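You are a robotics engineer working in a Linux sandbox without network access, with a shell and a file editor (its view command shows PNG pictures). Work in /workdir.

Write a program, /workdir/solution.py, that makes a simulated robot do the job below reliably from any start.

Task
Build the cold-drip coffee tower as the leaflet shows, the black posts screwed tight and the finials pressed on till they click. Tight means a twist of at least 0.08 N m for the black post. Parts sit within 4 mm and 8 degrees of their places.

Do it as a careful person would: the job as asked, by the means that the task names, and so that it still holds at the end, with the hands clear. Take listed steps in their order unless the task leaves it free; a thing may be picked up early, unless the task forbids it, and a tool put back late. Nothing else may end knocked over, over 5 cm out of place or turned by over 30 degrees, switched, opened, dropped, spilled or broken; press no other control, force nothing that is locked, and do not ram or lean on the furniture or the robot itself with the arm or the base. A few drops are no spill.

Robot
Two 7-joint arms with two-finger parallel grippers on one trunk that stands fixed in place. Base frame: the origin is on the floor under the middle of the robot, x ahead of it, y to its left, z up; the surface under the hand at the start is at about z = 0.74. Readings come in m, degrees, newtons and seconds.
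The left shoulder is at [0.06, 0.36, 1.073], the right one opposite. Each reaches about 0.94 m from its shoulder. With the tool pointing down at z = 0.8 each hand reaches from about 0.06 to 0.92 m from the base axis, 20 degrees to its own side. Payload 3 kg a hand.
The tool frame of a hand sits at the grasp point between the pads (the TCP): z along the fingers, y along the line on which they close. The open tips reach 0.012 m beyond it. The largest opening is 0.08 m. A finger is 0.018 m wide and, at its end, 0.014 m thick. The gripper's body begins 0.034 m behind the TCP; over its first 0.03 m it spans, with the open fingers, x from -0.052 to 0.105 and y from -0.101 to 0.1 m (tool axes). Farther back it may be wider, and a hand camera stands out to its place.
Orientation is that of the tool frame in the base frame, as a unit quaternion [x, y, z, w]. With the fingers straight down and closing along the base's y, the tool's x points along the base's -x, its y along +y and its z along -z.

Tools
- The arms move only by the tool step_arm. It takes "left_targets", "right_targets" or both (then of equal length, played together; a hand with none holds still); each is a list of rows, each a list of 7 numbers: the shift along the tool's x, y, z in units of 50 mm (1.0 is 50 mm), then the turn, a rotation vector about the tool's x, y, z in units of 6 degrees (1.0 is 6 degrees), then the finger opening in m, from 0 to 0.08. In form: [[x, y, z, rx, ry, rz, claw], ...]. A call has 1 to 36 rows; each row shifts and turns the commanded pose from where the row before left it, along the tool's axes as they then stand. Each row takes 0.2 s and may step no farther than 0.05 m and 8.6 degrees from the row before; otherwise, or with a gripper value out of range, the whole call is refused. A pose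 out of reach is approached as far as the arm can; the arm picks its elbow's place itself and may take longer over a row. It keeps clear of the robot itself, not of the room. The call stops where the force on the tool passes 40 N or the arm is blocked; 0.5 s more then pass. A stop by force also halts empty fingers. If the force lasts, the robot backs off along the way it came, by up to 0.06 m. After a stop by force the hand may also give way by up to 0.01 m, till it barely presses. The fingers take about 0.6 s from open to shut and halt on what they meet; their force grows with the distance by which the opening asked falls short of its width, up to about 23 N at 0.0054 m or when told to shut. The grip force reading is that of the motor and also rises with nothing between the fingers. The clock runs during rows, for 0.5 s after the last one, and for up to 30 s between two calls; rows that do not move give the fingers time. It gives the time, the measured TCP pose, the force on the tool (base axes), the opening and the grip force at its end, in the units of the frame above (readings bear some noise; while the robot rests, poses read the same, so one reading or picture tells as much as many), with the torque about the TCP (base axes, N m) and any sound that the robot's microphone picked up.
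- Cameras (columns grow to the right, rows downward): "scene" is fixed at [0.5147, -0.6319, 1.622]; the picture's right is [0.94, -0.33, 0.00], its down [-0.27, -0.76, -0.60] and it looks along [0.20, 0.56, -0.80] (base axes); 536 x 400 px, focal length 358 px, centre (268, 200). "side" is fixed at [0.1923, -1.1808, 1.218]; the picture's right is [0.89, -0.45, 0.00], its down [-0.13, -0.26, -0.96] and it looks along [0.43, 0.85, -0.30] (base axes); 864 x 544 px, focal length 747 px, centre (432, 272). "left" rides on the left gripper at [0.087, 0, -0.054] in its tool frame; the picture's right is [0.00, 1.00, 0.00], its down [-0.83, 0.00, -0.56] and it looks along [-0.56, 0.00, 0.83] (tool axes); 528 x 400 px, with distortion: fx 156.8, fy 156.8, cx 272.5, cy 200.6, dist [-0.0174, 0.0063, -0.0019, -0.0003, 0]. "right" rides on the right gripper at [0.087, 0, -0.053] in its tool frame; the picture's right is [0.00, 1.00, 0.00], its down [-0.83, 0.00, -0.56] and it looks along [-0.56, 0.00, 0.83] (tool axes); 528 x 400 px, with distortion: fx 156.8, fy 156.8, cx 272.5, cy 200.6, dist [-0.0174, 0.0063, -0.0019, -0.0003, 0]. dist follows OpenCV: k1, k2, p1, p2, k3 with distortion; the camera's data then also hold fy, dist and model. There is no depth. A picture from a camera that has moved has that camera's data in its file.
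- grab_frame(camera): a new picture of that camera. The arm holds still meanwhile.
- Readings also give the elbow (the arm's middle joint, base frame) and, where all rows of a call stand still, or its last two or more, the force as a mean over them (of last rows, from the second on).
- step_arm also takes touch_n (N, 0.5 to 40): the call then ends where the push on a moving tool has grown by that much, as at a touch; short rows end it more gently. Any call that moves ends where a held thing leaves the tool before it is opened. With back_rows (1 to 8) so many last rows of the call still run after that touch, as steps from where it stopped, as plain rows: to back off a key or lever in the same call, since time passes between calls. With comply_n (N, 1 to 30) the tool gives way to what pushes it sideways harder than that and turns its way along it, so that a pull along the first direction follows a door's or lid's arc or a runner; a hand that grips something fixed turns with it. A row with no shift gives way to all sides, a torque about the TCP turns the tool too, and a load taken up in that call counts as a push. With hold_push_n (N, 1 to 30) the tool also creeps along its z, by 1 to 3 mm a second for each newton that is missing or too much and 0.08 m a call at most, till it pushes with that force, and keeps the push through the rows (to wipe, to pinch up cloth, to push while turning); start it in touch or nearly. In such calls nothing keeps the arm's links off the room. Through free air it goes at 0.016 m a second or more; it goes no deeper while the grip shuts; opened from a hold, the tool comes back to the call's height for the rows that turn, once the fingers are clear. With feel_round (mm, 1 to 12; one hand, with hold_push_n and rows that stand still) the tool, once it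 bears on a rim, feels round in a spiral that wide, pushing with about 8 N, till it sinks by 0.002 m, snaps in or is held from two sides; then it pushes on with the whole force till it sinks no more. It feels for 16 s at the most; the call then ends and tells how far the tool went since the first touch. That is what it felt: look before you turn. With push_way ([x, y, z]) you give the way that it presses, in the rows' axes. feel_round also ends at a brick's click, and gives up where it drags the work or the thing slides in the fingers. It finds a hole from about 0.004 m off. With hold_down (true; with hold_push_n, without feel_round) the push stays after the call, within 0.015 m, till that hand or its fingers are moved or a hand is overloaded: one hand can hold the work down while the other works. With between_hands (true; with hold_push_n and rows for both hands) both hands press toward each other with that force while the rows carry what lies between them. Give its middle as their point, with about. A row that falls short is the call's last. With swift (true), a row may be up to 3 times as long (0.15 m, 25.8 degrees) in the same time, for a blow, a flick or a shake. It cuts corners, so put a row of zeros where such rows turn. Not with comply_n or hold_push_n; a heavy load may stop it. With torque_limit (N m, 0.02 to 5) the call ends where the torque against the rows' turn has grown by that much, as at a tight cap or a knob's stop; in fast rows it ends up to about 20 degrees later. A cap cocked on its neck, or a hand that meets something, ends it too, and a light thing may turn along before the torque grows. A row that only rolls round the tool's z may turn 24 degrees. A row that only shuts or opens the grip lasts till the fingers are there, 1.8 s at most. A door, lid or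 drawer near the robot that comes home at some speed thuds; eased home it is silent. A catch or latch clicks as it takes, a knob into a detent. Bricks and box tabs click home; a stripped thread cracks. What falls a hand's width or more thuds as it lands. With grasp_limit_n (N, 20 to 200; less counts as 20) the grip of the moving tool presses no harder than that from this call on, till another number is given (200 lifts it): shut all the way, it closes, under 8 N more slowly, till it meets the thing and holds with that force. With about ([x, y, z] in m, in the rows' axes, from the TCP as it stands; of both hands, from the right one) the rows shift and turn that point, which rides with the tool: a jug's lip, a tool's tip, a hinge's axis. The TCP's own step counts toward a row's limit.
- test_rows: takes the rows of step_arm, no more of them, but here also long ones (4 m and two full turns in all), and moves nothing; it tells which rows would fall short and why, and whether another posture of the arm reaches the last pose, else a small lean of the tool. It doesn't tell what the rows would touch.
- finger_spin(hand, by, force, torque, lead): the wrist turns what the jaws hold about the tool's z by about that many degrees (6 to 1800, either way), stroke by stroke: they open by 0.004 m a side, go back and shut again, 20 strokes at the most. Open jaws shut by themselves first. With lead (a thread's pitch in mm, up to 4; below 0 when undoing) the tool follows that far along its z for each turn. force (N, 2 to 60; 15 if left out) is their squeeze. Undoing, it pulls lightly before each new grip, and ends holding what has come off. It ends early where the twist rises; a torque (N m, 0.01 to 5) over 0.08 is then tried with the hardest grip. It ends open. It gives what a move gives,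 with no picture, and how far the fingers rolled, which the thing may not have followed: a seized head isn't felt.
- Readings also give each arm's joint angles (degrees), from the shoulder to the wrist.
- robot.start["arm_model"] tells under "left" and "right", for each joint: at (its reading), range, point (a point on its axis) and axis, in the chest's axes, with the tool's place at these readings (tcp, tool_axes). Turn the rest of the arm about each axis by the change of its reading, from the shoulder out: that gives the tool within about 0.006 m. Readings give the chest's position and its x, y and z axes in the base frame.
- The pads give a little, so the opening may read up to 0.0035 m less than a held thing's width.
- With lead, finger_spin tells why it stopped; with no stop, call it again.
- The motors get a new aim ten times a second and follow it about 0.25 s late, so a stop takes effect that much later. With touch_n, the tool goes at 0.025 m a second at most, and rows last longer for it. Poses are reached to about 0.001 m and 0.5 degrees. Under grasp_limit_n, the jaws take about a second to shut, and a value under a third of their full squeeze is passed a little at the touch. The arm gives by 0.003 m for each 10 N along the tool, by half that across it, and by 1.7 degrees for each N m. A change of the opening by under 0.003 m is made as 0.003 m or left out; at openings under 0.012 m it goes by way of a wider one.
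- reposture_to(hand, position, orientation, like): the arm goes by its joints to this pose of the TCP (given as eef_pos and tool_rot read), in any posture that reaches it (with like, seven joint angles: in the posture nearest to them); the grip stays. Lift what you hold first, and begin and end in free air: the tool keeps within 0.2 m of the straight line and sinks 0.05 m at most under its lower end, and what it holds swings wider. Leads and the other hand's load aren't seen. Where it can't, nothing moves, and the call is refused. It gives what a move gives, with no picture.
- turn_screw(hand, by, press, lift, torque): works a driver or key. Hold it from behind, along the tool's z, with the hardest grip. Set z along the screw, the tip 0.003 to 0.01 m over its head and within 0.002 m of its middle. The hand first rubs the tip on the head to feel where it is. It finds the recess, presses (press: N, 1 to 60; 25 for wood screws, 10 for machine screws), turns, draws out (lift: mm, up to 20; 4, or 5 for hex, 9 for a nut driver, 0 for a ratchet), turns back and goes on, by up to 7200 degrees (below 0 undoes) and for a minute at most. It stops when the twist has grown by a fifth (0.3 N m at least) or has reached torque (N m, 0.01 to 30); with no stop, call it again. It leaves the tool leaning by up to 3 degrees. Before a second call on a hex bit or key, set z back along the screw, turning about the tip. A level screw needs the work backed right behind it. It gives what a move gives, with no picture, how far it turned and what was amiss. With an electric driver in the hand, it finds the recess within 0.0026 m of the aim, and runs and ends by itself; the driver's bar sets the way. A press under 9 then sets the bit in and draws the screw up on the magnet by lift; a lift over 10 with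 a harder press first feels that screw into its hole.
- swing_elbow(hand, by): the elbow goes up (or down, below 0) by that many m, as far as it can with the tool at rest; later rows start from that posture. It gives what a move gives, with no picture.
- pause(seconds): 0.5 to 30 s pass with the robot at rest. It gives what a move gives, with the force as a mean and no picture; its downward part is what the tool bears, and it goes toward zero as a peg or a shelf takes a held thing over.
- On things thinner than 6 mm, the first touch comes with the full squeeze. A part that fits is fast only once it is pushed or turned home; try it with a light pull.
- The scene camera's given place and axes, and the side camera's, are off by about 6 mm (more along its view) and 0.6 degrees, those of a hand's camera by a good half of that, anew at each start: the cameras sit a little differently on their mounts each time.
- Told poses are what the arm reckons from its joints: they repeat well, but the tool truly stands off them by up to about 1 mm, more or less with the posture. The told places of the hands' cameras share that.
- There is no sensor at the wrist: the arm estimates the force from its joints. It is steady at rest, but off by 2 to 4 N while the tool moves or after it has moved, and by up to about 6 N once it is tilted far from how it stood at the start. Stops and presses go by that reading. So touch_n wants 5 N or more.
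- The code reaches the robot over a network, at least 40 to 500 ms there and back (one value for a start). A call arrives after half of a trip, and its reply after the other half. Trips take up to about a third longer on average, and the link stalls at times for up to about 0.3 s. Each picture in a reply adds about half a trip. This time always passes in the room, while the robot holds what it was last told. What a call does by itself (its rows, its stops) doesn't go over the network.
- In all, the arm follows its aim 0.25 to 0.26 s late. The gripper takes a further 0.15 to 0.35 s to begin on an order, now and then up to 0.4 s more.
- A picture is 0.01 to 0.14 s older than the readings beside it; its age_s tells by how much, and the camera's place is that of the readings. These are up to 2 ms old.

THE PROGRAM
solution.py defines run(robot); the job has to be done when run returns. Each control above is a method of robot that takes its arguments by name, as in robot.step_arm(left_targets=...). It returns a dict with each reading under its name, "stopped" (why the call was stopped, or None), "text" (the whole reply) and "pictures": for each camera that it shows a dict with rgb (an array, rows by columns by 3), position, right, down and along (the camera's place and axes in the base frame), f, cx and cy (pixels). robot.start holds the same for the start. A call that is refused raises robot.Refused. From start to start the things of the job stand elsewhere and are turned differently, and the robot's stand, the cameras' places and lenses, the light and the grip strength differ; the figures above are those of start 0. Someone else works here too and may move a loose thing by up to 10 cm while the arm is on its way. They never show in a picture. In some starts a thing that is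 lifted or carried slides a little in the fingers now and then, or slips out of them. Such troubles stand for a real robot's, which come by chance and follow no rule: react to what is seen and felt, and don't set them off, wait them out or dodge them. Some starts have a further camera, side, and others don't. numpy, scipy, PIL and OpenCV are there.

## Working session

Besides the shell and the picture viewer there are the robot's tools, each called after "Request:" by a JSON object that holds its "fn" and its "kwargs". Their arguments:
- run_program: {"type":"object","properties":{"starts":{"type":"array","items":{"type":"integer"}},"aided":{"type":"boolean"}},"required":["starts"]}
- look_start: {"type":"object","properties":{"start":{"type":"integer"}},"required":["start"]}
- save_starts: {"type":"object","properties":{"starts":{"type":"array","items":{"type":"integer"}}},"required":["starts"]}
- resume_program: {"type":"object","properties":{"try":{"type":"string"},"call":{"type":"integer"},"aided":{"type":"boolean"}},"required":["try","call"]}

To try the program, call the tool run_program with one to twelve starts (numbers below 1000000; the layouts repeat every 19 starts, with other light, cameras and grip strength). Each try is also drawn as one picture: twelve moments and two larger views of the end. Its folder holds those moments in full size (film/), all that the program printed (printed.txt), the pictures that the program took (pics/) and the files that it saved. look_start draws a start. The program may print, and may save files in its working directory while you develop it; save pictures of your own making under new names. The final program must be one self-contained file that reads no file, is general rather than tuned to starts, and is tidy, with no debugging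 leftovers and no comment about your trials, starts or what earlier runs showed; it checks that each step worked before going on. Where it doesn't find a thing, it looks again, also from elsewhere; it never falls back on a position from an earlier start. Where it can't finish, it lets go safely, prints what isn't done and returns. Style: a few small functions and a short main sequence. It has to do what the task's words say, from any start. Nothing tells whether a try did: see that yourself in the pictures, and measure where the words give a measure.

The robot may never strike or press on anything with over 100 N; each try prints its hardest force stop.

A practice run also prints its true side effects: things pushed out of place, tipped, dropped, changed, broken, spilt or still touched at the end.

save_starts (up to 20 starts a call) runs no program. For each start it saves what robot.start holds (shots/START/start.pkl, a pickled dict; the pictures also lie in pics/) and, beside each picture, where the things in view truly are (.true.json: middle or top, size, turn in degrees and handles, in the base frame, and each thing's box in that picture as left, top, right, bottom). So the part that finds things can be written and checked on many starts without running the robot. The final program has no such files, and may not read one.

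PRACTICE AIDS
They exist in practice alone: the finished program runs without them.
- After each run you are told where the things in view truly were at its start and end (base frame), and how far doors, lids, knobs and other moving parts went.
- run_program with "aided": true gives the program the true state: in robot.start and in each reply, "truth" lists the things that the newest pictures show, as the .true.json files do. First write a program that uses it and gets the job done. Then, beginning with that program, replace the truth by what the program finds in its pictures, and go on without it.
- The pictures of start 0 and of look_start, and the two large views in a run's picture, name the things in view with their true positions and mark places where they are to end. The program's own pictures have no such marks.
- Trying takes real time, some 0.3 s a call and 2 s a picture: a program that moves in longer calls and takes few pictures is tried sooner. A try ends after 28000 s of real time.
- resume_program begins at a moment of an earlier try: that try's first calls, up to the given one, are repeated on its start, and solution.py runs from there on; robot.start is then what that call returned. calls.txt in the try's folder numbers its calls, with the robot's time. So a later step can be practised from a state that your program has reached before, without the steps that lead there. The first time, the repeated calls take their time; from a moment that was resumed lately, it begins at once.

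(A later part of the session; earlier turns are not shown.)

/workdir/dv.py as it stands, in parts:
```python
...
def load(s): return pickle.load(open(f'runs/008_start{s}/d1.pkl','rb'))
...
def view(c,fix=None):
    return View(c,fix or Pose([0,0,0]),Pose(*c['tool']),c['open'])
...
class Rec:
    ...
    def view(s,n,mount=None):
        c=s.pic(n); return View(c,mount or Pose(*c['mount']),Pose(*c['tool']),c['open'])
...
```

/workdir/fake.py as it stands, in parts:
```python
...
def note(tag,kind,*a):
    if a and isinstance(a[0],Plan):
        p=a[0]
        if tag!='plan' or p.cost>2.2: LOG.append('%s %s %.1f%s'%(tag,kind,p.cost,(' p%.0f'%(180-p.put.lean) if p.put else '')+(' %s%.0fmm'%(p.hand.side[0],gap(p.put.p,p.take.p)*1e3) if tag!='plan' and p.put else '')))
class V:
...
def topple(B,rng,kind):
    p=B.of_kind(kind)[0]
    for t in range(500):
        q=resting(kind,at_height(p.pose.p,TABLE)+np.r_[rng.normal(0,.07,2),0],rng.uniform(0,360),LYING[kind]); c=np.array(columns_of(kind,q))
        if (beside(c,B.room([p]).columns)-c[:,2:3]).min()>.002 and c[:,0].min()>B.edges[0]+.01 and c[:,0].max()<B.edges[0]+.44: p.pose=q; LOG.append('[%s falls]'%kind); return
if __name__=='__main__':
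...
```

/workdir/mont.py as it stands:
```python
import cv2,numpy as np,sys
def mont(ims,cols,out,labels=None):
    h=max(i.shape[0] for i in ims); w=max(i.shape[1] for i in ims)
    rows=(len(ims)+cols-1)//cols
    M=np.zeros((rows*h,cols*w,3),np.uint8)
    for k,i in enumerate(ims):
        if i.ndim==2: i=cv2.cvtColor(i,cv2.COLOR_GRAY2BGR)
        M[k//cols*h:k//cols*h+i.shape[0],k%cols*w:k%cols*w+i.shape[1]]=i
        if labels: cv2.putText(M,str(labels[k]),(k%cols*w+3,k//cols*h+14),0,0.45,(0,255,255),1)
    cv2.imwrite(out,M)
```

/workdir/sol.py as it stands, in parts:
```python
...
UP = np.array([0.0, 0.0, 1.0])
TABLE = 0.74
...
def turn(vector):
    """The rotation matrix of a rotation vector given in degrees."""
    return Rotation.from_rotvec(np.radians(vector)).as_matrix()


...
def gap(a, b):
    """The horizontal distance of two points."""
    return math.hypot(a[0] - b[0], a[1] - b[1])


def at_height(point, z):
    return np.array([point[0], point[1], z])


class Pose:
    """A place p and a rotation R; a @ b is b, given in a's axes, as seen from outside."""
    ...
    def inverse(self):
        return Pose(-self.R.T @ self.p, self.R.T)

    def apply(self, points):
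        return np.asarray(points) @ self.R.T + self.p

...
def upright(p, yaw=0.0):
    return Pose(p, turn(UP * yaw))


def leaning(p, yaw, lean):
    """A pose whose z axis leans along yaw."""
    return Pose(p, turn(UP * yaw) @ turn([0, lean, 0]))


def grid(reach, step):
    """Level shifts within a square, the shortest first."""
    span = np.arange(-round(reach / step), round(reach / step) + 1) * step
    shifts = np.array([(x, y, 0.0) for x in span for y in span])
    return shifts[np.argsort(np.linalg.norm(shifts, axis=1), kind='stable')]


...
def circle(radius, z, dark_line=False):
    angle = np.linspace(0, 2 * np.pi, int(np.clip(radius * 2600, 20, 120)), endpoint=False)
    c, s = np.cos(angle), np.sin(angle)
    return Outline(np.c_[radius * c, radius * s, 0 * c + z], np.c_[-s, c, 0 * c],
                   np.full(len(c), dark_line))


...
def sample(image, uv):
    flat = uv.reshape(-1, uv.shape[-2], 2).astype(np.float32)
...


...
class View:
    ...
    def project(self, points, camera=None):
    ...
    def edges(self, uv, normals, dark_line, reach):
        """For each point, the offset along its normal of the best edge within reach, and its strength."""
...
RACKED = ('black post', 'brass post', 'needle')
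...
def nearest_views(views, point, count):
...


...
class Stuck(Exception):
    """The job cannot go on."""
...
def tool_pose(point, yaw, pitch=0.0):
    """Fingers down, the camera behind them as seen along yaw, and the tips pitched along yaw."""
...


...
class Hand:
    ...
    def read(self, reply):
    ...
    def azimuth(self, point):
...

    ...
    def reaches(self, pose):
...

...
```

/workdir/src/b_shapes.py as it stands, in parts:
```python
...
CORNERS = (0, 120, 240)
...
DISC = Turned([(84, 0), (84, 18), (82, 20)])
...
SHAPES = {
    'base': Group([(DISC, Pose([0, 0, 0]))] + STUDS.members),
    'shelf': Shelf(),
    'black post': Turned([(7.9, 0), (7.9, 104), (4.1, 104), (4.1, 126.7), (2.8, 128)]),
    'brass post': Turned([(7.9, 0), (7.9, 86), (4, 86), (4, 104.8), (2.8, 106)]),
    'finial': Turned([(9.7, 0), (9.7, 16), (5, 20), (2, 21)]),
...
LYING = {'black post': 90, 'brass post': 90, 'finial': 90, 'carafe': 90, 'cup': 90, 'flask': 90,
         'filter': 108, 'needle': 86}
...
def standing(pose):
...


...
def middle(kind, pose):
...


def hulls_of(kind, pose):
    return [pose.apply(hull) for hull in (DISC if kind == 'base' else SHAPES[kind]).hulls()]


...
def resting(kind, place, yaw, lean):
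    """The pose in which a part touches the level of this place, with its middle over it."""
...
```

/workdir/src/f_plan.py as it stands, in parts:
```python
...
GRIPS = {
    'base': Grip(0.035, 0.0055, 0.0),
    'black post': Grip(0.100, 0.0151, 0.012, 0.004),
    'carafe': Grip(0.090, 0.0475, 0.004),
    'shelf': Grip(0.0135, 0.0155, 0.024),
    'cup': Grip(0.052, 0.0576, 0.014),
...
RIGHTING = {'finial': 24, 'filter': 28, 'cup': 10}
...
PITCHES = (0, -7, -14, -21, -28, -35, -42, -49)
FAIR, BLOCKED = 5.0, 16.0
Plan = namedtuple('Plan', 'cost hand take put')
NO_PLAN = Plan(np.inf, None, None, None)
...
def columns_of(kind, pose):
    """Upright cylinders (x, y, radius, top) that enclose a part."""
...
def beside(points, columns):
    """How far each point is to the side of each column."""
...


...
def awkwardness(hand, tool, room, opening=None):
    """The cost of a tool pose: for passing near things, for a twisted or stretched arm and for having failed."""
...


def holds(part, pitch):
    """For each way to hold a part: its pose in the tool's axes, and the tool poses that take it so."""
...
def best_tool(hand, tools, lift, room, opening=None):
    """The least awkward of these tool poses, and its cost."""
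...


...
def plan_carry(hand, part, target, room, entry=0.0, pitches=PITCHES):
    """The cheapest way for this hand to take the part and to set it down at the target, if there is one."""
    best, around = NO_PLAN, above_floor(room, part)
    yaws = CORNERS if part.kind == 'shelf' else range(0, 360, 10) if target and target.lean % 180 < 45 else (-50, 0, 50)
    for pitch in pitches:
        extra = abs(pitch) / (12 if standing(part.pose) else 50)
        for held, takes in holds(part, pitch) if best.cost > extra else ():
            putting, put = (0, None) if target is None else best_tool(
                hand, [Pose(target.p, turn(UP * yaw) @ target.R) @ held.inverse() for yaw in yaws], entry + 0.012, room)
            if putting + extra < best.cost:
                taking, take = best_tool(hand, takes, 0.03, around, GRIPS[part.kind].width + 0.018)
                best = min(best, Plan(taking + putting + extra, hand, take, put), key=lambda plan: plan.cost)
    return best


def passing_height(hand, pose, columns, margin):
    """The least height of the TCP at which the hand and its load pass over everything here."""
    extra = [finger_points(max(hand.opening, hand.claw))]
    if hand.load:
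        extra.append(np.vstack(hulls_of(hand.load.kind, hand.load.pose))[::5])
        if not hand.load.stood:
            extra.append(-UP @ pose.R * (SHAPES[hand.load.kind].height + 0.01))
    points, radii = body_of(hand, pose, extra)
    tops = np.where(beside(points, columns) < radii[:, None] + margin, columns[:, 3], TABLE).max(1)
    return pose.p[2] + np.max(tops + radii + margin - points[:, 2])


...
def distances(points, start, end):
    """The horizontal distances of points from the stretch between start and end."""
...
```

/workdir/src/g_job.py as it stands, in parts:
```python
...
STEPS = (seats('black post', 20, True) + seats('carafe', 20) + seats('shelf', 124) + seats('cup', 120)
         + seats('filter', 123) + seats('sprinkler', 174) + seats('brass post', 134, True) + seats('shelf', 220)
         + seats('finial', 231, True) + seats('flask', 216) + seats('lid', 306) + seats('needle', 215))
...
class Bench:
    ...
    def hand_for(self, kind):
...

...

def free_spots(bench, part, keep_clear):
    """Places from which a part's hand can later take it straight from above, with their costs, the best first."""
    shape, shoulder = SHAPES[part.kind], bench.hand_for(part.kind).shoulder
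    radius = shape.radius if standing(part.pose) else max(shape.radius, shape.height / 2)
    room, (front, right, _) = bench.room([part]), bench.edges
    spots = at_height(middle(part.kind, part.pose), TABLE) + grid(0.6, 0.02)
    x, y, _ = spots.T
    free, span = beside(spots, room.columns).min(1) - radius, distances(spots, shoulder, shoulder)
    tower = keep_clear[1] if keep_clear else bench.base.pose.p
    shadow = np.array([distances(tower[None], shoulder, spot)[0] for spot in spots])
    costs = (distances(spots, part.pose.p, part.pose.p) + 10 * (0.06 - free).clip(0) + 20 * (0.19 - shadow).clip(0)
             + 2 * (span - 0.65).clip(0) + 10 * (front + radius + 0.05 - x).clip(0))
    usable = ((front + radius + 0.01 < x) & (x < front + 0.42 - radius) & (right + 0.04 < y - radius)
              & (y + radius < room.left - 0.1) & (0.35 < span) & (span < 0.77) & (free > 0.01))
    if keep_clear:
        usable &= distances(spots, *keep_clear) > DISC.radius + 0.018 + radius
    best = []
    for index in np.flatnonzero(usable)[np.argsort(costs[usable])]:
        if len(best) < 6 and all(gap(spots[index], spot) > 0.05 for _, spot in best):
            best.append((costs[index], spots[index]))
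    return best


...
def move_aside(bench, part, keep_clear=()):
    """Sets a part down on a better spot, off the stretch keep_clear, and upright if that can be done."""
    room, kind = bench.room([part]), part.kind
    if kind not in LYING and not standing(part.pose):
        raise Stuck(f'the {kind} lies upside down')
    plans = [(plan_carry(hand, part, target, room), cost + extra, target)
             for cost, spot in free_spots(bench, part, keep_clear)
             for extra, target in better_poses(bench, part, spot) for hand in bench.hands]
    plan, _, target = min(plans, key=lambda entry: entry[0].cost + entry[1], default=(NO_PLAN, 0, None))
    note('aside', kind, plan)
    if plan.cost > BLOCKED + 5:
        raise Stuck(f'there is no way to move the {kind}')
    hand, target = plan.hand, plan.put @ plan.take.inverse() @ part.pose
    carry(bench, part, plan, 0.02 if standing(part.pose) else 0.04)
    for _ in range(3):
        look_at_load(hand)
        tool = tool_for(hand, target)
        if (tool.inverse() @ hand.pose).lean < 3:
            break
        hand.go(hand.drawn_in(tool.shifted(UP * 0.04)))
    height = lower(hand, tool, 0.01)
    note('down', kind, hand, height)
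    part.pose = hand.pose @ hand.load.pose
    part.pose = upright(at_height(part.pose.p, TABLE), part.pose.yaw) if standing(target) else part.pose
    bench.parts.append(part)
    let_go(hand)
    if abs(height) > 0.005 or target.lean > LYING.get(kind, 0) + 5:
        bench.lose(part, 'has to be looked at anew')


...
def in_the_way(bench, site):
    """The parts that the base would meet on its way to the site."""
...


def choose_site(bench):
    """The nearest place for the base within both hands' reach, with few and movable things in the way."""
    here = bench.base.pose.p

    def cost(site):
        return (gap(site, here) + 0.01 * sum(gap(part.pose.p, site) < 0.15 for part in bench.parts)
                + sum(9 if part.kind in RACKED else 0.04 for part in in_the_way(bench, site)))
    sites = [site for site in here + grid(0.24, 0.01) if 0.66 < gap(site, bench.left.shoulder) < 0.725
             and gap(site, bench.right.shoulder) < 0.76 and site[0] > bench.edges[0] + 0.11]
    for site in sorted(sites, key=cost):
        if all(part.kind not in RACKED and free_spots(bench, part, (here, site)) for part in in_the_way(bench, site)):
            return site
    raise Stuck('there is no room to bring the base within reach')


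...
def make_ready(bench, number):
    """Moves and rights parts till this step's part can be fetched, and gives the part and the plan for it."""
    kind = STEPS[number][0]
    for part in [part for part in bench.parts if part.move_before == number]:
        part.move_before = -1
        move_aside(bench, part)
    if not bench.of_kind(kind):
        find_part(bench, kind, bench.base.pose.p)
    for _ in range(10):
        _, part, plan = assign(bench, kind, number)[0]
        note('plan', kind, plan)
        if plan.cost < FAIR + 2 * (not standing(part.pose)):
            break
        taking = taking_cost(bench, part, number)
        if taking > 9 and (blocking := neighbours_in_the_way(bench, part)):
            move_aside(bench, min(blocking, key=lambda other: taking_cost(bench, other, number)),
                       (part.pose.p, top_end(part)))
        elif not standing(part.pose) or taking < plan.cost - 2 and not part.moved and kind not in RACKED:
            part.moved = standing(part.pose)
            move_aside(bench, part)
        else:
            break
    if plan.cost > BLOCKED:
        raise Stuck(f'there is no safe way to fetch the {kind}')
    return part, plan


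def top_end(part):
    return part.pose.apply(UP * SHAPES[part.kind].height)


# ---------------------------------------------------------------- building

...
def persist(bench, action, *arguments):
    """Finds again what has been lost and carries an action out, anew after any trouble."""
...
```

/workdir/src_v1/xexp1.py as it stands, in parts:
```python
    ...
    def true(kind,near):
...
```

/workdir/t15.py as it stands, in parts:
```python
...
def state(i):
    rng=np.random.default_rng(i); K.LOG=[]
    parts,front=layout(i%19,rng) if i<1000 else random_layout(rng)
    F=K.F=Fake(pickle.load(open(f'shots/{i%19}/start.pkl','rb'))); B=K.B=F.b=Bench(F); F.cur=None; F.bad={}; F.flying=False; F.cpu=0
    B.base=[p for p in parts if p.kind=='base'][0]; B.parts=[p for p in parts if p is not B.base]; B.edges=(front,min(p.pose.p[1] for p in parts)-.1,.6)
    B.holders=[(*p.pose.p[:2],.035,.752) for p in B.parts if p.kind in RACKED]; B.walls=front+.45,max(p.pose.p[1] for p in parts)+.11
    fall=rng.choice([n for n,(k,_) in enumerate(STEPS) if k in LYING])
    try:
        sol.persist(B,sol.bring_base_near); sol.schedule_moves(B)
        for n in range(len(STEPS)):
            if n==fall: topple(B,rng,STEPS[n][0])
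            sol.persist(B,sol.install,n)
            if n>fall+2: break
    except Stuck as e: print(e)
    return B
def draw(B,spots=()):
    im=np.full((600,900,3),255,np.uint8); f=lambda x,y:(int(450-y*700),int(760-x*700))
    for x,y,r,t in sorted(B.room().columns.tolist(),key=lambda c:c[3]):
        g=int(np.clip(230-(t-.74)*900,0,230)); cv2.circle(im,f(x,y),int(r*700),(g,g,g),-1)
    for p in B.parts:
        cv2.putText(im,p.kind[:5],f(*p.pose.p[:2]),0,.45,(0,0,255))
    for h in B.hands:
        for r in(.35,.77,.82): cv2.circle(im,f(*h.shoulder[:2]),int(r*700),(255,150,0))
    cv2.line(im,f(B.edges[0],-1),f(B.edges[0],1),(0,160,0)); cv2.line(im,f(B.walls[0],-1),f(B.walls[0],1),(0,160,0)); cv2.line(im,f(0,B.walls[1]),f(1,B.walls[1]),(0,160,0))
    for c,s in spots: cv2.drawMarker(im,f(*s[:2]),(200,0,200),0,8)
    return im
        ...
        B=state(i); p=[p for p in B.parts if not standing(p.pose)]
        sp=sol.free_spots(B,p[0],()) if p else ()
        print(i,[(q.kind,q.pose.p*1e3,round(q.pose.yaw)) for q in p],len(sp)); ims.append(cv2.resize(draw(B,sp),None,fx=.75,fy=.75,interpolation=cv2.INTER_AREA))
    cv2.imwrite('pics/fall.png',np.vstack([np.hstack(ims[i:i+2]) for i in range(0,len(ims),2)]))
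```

View /workdir/pics/fall.png

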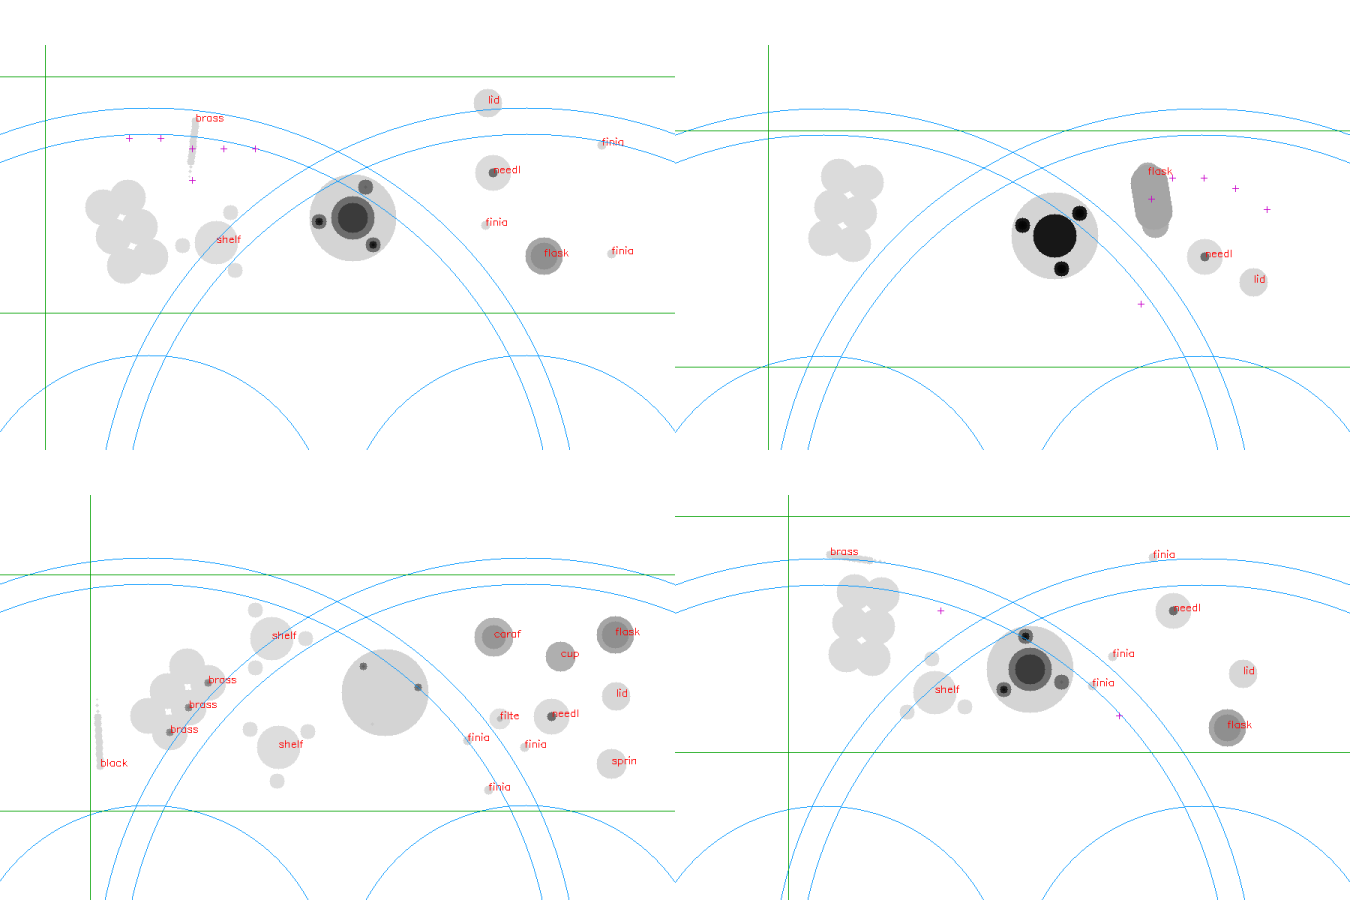

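```bash
cd /workdir && python - <<'EOF'
p='src/g_job.py'; s=open(p).read()
old=s[s.index("def free_spots("):s.index("    hand, target = plan.hand, plan.put @")]
new='''def table_spots(bench, part, radius, step):
    """Spots on the table, within reach of the part's hand, with this much room to the table's edges."""
    (front, right, _), shoulder = bench.edges, bench.hand_for(part.kind).shoulder
    spots = at_height(middle(part.kind, part.pose), TABLE) + grid(0.6, step)
    (x, y, _), span = spots.T, distances(spots, shoulder, shoulder)
    return spots[(front + radius + 0.01 < x) & (x < front + 0.42 - radius) & (right + 0.04 < y - radius)
                 & (y + radius < bench.walls[1] - 0.1) & (0.35 < span) & (span < 0.77)]


def best_few(places):
    """The cheapest of the places (cost, pose) that lie well apart."""
    few = []
    for cost, pose in sorted(places, key=lambda place: place[0]):
        if len(few) < 6 and all(gap(pose.p, other.p) > 0.05 for _, other in few):
            few.append((cost, pose))
    return few


def standing_places(bench, part, keep_clear):
    """Poses from which a part's hand can later take it straight from above, with their costs."""
    radius, shoulder = SHAPES[part.kind].radius, bench.hand_for(part.kind).shoulder
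    spots = table_spots(bench, part, radius, 0.02)
    free = beside(spots, bench.room([part]).columns).min(1) - radius
    tower = keep_clear[1] if keep_clear else bench.base.pose.p
    shadow = np.array([distances(tower[None], shoulder, spot)[0] for spot in spots])
    costs = (distances(spots, part.pose.p, part.pose.p) + 10 * (0.06 - free).clip(0) + 20 * (0.19 - shadow).clip(0)
             + 2 * (distances(spots, shoulder, shoulder) - 0.65).clip(0)
             + 10 * (bench.edges[0] + radius + 0.05 - spots[:, 0]).clip(0))
    usable = free > 0.01
    if keep_clear:
        usable &= distances(spots, *keep_clear) > DISC.radius + 0.018 + radius
    lean = 0 if standing(part.pose) else RIGHTING.get(part.kind, 0)
    return best_few((cost, leaning(spot + UP * radius * math.sin(math.radians(lean)), part.pose.yaw, lean))
                    for cost, spot in zip(costs[usable], spots[usable]))


def lying_places(bench, part):
    """Poses in which a part could lie so that its hand can take it slantwise by its top end, with their costs."""
    kind, hand, room, places = part.kind, bench.hand_for(part.kind), bench.room([part]), []
    lean = 115 if part.pose.lean > 150 else LYING[kind]
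    level = resting(kind, np.zeros(3), 0, lean)
    for spot, aside in itertools.product(table_spots(bench, part, SHAPES[kind].height / 2, 0.03), (-40, 0, 40)):
        pose = upright(spot, hand.azimuth(spot) + 180 + aside) @ level
        tool, outline = tool_pose(top_end(kind, pose), pose.yaw, PITCHES[-1]), np.array(columns_of(kind, pose))
        free = np.min(beside(outline, room.columns) - outline[:, 2:3])
        if free > 0.01 and hand.reaches(tool):
            places.append((awkwardness(hand, tool, room, GRIPS[kind].width + 0.018) + gap(spot, part.pose.p)
                           + 20 * max(0, 0.03 - free), pose))
    return best_few(places)


def move_aside(bench, part, keep_clear=()):
    """Sets a part down on a better spot, off the stretch keep_clear, and upright if that can be done."""
    room, kind, places = bench.room([part]), part.kind, []
    if kind not in LYING and not standing(part.pose):
        raise Stuck(f'the {kind} lies upside down')
    if kind != 'needle' and part.pose.lean < 150:
        places += standing_places(bench, part, keep_clear)
    if not standing(part.pose):
        detour = 5 + sum(cost for cost, _ in places[:1])
        places += [(detour + cost, pose) for cost, pose in lying_places(bench, part)]
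    plans = [(plan_carry(hand, part, target, room), cost) for cost, target in places for hand in bench.hands]
    plan, _ = min(plans, key=lambda entry: entry[0].cost + entry[1], default=(NO_PLAN, 0))
    note('aside', kind, plan)
    if plan.cost > BLOCKED + 5:
        raise Stuck(f'there is no way to move the {kind}')
'''
s=s.replace(old,new)
s=s.replace("part.kind not in RACKED and free_spots(bench, part, (here, site)) for part in in_the_way(bench, site))","part.kind not in RACKED and standing_places(bench, part, (here, site))\n               for part in in_the_way(bench, site))")
s=s.replace("(part.pose.p, top_end(part))","(part.pose.p, top_end(kind, part.pose))")
s=s.replace('''def top_end(part):
    return part.pose.apply(UP * SHAPES[part.kind].height)


''','')
open(p,'w').write(s)
p='src/b_shapes.py'; s=open(p).read()
s=s.replace('''def hulls_of(kind, pose):''','''def top_end(kind, pose):
    return pose.apply(UP * SHAPES[kind].height)


def hulls_of(kind, pose):''')
open(p,'w').write(s)
p='src/f_plan.py'; s=open(p).read()
old=s[s.index("    yaws = CORNERS if part.kind == 'shelf' else range(0, 360, 10) if target"):s.index("def passing_height")]
new='''    yaws = CORNERS if part.kind == 'shelf' else range(0, 360, 10) if target and standing(target) else [0]
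    targets = [Pose(target.p, turn(UP * yaw) @ target.R) for yaw in yaws] if target else []
    for pitch in pitches:
        extra = abs(pitch) / (12 if standing(part.pose) else 50)
        for held, takes in holds(part, pitch) if best.cost > extra else ():
            taking, take = best_tool(hand, takes, 0.03, around, GRIPS[part.kind].width + 0.018)
            if taking + extra < best.cost:
                puts = [pose @ held.inverse() for pose in targets]
                putting, put = best_tool(hand, puts, entry + 0.012, room) if puts else (0, None)
                best = min(best, Plan(taking + putting + extra, hand, take, put), key=lambda plan: plan.cost)
    return best


'''
s=s.replace(old,new)
open(p,'w').write(s)
EOF
sed -i 's/sol.free_spots(B,p\[0\],())/[(c,q.p) for c,q in sol.lying_places(B,p[0])]/' t15.py
python - <<'EOF'
p='/workdir/fake.py'; s=open(p).read()
s=s.replace("rng.uniform(0,360),LYING[kind]); c=","rng.uniform(0,360),180 if kind=='cup' and rng.random()<.5 else LYING[kind]); c=")
s=s.replace("LOG.append('[%s falls]'%kind)","LOG.append('[%s falls %.0f]'%(kind,q.lean))")
s=s.replace("            sol.persist(B,sol.install,n)\n","            sol.persist(B,sol.install,n)\n            if FALL and n==fall and STEPS[n][0]!=STEPS[min(n+1,17)][0]: break\n            if FALL and n<fall: LOG.clear()\n")
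s=s.replace("if tag!='plan' or p.cost>2.2:","if tag!='plan' or 2.2<p.cost<1e9:")
open(p,'w').write(s)
EOF
sh build.sh; export OMP_NUM_THREADS=1; (FALL=1 timeout 520 python fake.py $(seq 19 45) > f1.txt 2>&1 &) ; FALL=1 timeout 520 python fake.py $(seq 0 18) $(seq 46 52) | cut -c1-330; sleep 15; cut -c1-330 f1.txt
```

```text
0 195s cpu9/1.3 [filter falls 108]; aside filter 2.1 p38 r29mm 
1 479s cpu20/1.2 [brass post falls 90]; aside brass post 9.7 p48 l147mm; aside shelf 1.8 p14 l180mm {'brass post': array([99., 62.,  2., 99.])}
2 467s cpu19/1.0 [brass post falls 90]; aside brass post 1.2 p7 l339mm; aside brass post 2.6 p48 l53mm; plan lid 2.7 p14 
3 428s cpu22/1.3 [finial falls 90]; aside finial 0.6 p0 r618mm; aside finial 2.9 p24 r123mm 
4 442s cpu18/1.1 [finial falls 90]; aside finial 2.4 p24 l1mm 
5 438s cpu17/1.3 [brass post falls 90]; aside brass post 10.0 p48 r27mm; plan lid 2.6 p21 {'brass post': array([ 5., 84.,  2., 99.])}
6 491s cpu29/1.3 [brass post falls 90]; aside brass post 8.1 p48 l74mm; aside finial 2.9 p28 r165mm; aside finial 3.1 p28 r128mm {'brass post': array([99., 99.,  2., 99.])}
7 440s cpu19/1.2 [finial falls 90]; aside finial 0.2 p0 r603mm; aside finial 2.9 p24 r163mm 
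8 432s cpu16/1.0 [brass post falls 90]; aside finial 2.0 p14 r172mm; aside brass post 3.2 p41 r51mm 
9 293s cpu14/1.0 [brass post falls 90]; aside brass post 1.6 p7 l375mm; aside brass post 4.2 p48 l50mm 
10 475s cpu21/1.2 [finial falls 90]; aside flask 0.0 p0 r241mm; aside finial 2.8 p24 r2mm 
11 488s cpu24/1.1 [finial falls 90]; aside finial 0.8 p0 r67mm; aside finial 3.2 p24 r102mm; plan flask 2.4 p21 
12 43s cpu3/0.5 [black post falls 90]; aside black post inf; EXC Stuck('there is no way to move the black post')  
13 356s cpu18/1.5 [flask falls 90]; aside flask 1.1 p48 r97mm 
14 409s cpu19/1.4 [flask falls 90]; aside flask 0.6 p0 r601mm; aside flask 2.1 p48 r83mm 
15 392s cpu18/1.6 [finial falls 90]; aside finial 2.0 p17 r30mm 
16 207s cpu11/1.4 [cup falls 90]; aside cup 0.3 p0 r630mm; aside cup 2.2 p45 r63mm 
17 106s cpu5/1.0 [black post falls 90]; aside black post 11.1 p48 l236mm 
18 271s cpu10/1.0 [brass post falls 90]; aside brass post inf; EXC Stuck('there is no way to move the brass post')  
46 286s cpu12/1.0 [brass post falls 90]; aside brass post 7.7 p7 l635mm; aside brass post 3.1 p48 l288mm {'brass post': array([71., 61.,  2., 99.])}
47 111s cpu6/1.2 [carafe falls 90]; aside carafe 15.2 p48 r74mm {'carafe': array([52., 58., -1., 19.])}
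48 473s cpu20/1.2 [finial falls 90]; aside finial 0.4 p0 r59mm; aside finial 3.0 p24 r122mm 
49 135s cpu10/0.8 aside cup 0.0 p0 r228mm; aside finial 0.0 p0 r442mm; slide base 0.2 p0 r184mm; [black post falls 90]; aside finial 0.9 p7 r201mm; aside black post inf; EXC Stuck('there is no way to move the black post')  
50 84s cpu4/0.8 [black post falls 90]; aside black post 12.8 p48 l95mm 
51 210s cpu9/0.9 [brass post falls 90]; aside brass post 38.8 p41 l205mm; EXC Stuck('there is no way to move the brass post')  
52 146s cpu6/0.7 [cup falls 180]; aside cup inf; EXC Stuck('there is no way to move the cup')  
19 376s cpu16/1.3 [finial falls 90]; aside finial 0.2 p0 r29mm; aside finial 3.3 p24 r101mm 
20 495s cpu22/1.1 [finial falls 90]; aside finial 0.9 p7 r335mm; aside finial 2.9 p24 r122mm 
21 342s cpu15/1.1 [finial falls 90]; aside finial 28.0 p7 r437mm; EXC Stuck('there is no way to move the finial')  
Trying again: the cup has to be looked at anew.
22 185s cpu10/0.8 [cup falls 180]; aside cup 2.3 p23 l503mm; aside cup 1.2 p38 r200mm 
23 212s cpu9/0.9 [cup falls 90]; aside cup 0.8 p0 r644mm; aside cup 2.4 p45 r44mm 
24 162s cpu7/0.8 [filter falls 108]; aside filter 21.3 p45 l11mm; EXC Stuck('there is no way to move the filter')  
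25 267s cpu14/1.3 [brass post falls 90]; aside brass post 21.7 p41 r54mm; EXC Stuck('there is no way to move the brass post')  
26 383s cpu17/1.3 [needle falls 86]; plan needle 183.4 p51; aside needle 35.2 p0 r424mm; EXC Stuck('there is no way to move the needle')  {'finial': array([99., 65.,  3., 14.])}
27 204s cpu13/1.3 [cup falls 90]; aside finial 2.0 p14 r241mm; aside cup 0.8 p0 r94mm; aside cup 2.2 p45 r69mm 
28 172s cpu13/1.1 [cup falls 90]; aside finial 0.5 p0 r228mm; aside cup 1.6 p38 r36mm 
29 252s cpu9/1.0 [filter falls 108]; aside filter 1.5 p21 r460mm; aside filter 2.9 p38 r49mm 
30 196s cpu11/1.2 [carafe falls 90]; aside carafe 1.0 p0 r304mm; aside carafe 2.1 p48 r68mm 
31 43s cpu2/0.4 [black post falls 90]; aside black post 90.1 p48 l144mm; EXC Stuck('there is no way to move the black post')  
32 401s cpu17/1.1 [finial falls 90]; aside finial 1.9 p17 l142mm 
33 426s cpu18/1.1 [brass post falls 90]; aside brass post 8.6 p48 l78mm; plan finial 2.6 p21 {'brass post': array([99., 90.,  2., 99.])}
34 422s cpu24/1.6 [needle falls 86]; aside needle 0.4 p0 r508mm 
35 137s cpu9/0.8 [cup falls 180]; aside cup inf; EXC Stuck('there is no way to move the cup')  
36 66s cpu4/1.0 slide base 0.1 p0 r36mm; [black post falls 90]; aside black post 38.7 p48 l168mm; EXC Stuck('there is no way to move the black post')  
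37 107s cpu4/0.7 [carafe falls 90]; aside carafe inf; EXC Stuck('there is no way to move the carafe')  
38 466s cpu25/1.3 [brass post falls 90]; aside brass post 1.7 p14 l484mm; aside brass post 2.6 p48 l108mm; aside finial 6.9 p35 r113mm {'finial': array([99., 84.,  3., 53.])}
39 271s cpu10/1.1 [brass post falls 90]; aside brass post inf; EXC Stuck('there is no way to move the brass post')  
40 475s cpu18/1.2 [finial falls 90]; aside finial 0.3 p0 r450mm; aside finial 2.9 p24 r86mm; plan lid 2.7 p14 
41 421s cpu21/1.3 [finial falls 90]; plan finial 2.3 p14; aside finial 2.0 p17 l43mm 
42 393s cpu16/1.5 [flask falls 90]; aside flask 1.7 p48 r58mm 
43 236s cpu9/0.8 [brass post falls 90]; aside brass post 36.4 p7 l531mm; EXC Stuck('there is no way to move the brass post')  
44 267s cpu12/1.2 [brass post falls 90]; aside shelf inf; EXC Stuck('there is no way to move the shelf')  
45 450s cpu20/1.2 [brass post falls 90]; aside brass post 0.5 p0 l514mm; aside brass post 10.5 p41 l273mm; plan finial 4.7 p0 {'brass post': array([99., 61.,  1., 99.]), 'finial': array([99., 65.,  3., 14.])}
```

```bash
cd /workdir && sed -i 's/for i in range(0,len(ims),2)\]/for i in range(0,len(ims),3)]/; s/ims\[i:i+2\]/ims[i:i+3]/; s/fx=.75,fy=.75/fx=.62,fy=.62/; s/600,900,3/500,900,3/; s/760-x\*700/720-x*700/' t15.py && OMP_NUM_THREADS=1 python t15.py 12 49 52 35 37 39 31 36 25 43 44 21 | grep -v '^there'
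```

```text
12 [('black post', array([656., 574., 748.]), -26)] 0
49 [('black post', array([764., 359., 748.]), -24)] 0
52 [('cup', array([ 763., -265.,  800.]), 6)] 3
35 [('cup', array([ 708., -340.,  800.]), -67)] 6
37 [('carafe', array([ 852., -347.,  778.]), 6)] 1
39 [('brass post', array([916.,  93., 748.]), 84)] 2
31 [('black post', array([731., 630., 748.]), -106)] 0
36 [('black post', array([484., 332., 748.]), 48)] 1
25 [('brass post', array([641., 175., 748.]), 149)] 4
43 [('brass post', array([598., 184., 748.]), 111)] 2
44 [('brass post', array([730., 101., 748.]), 100)] 3
21 [('finial', array([ 719., -232.,  750.]), -118)] 6
```

View /workdir/pics/fall.png

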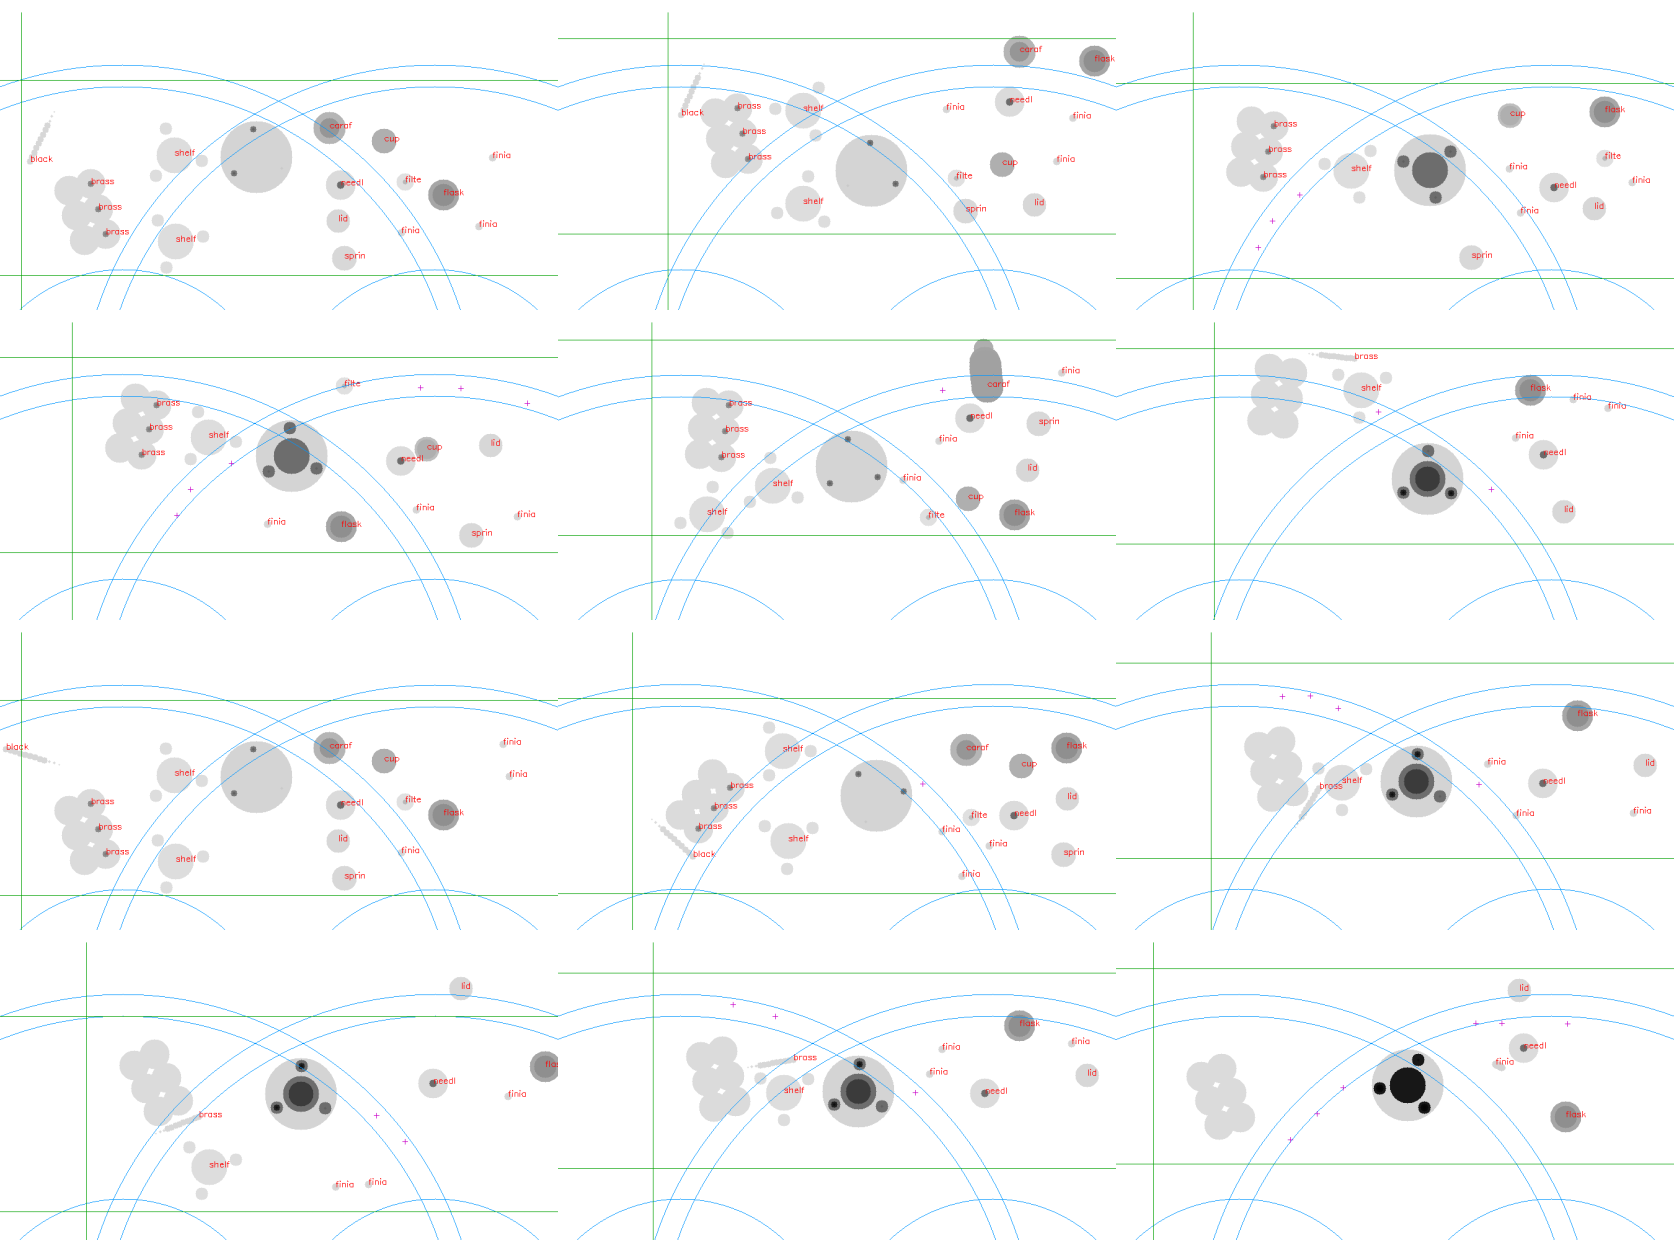

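```bash
cd /workdir; python - <<'EOF'
import json,glob
names=set()
for f in glob.glob('shots/*/pics/*.true.json'):
    for t in json.load(open(f))['things']: names.add(t['name'])
print(names)
EOF
```

```text
{'brass finial', 'brass post', 'grounds cup', 'sprinkler plate', 'flask lid', 'tower base', 'drip needle', 'water flask', 'three-armed shelf', 'small carafe', 'black post', 'ceramic filter'}
```

```bash
cd /workdir && cat > t16.py <<'EOF'
from dv import *
fx=pickle.load(open('fx.pkl','rb')); ims=[]
for s in (19,20,22):
    p,T=load(s)
    vs=[view(c,fx[s,k[1]]) for k,c in p.items() if k[0]=='s' and k[1] in 'RL']
    P=np.array([t['centre'] for t in T if t['name']=='brass post']).mean(0)
    for c,half in ((P+[0,.026,0],.125),([t['centre'] for t in T if t['name']=='drip needle'][0],.125)):
        v=nearest_views(vs,at_height(c,.752),1)[0]
        g=np.stack(np.meshgrid(np.linspace(c[0]+half,c[0]-half,500),np.linspace(c[1]+half,c[1]-half,500),[.752],indexing='ij'),-1)[:,:,0]
        im=(np.clip(sample(v.rgb,v.project(g)),0,1.3)*190).astype(np.uint8)[...,::-1].copy()
        for t in T:
            if 'post' in t['name'] or 'needle' in t['name']:
                q=(int(250-(t['centre'][1]-c[1])*2000),int(250-(t['centre'][0]-c[0])*2000)); cv2.circle(im,q,70,(0,0,255)); cv2.circle(im,q,2,(0,0,255))
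        ims.append(im)
cv2.imwrite('pics/rack.png',np.vstack([np.hstack(ims[::2]),np.hstack(ims[1::2])]))
EOF
python t16.py
```

```text
(no output)
```

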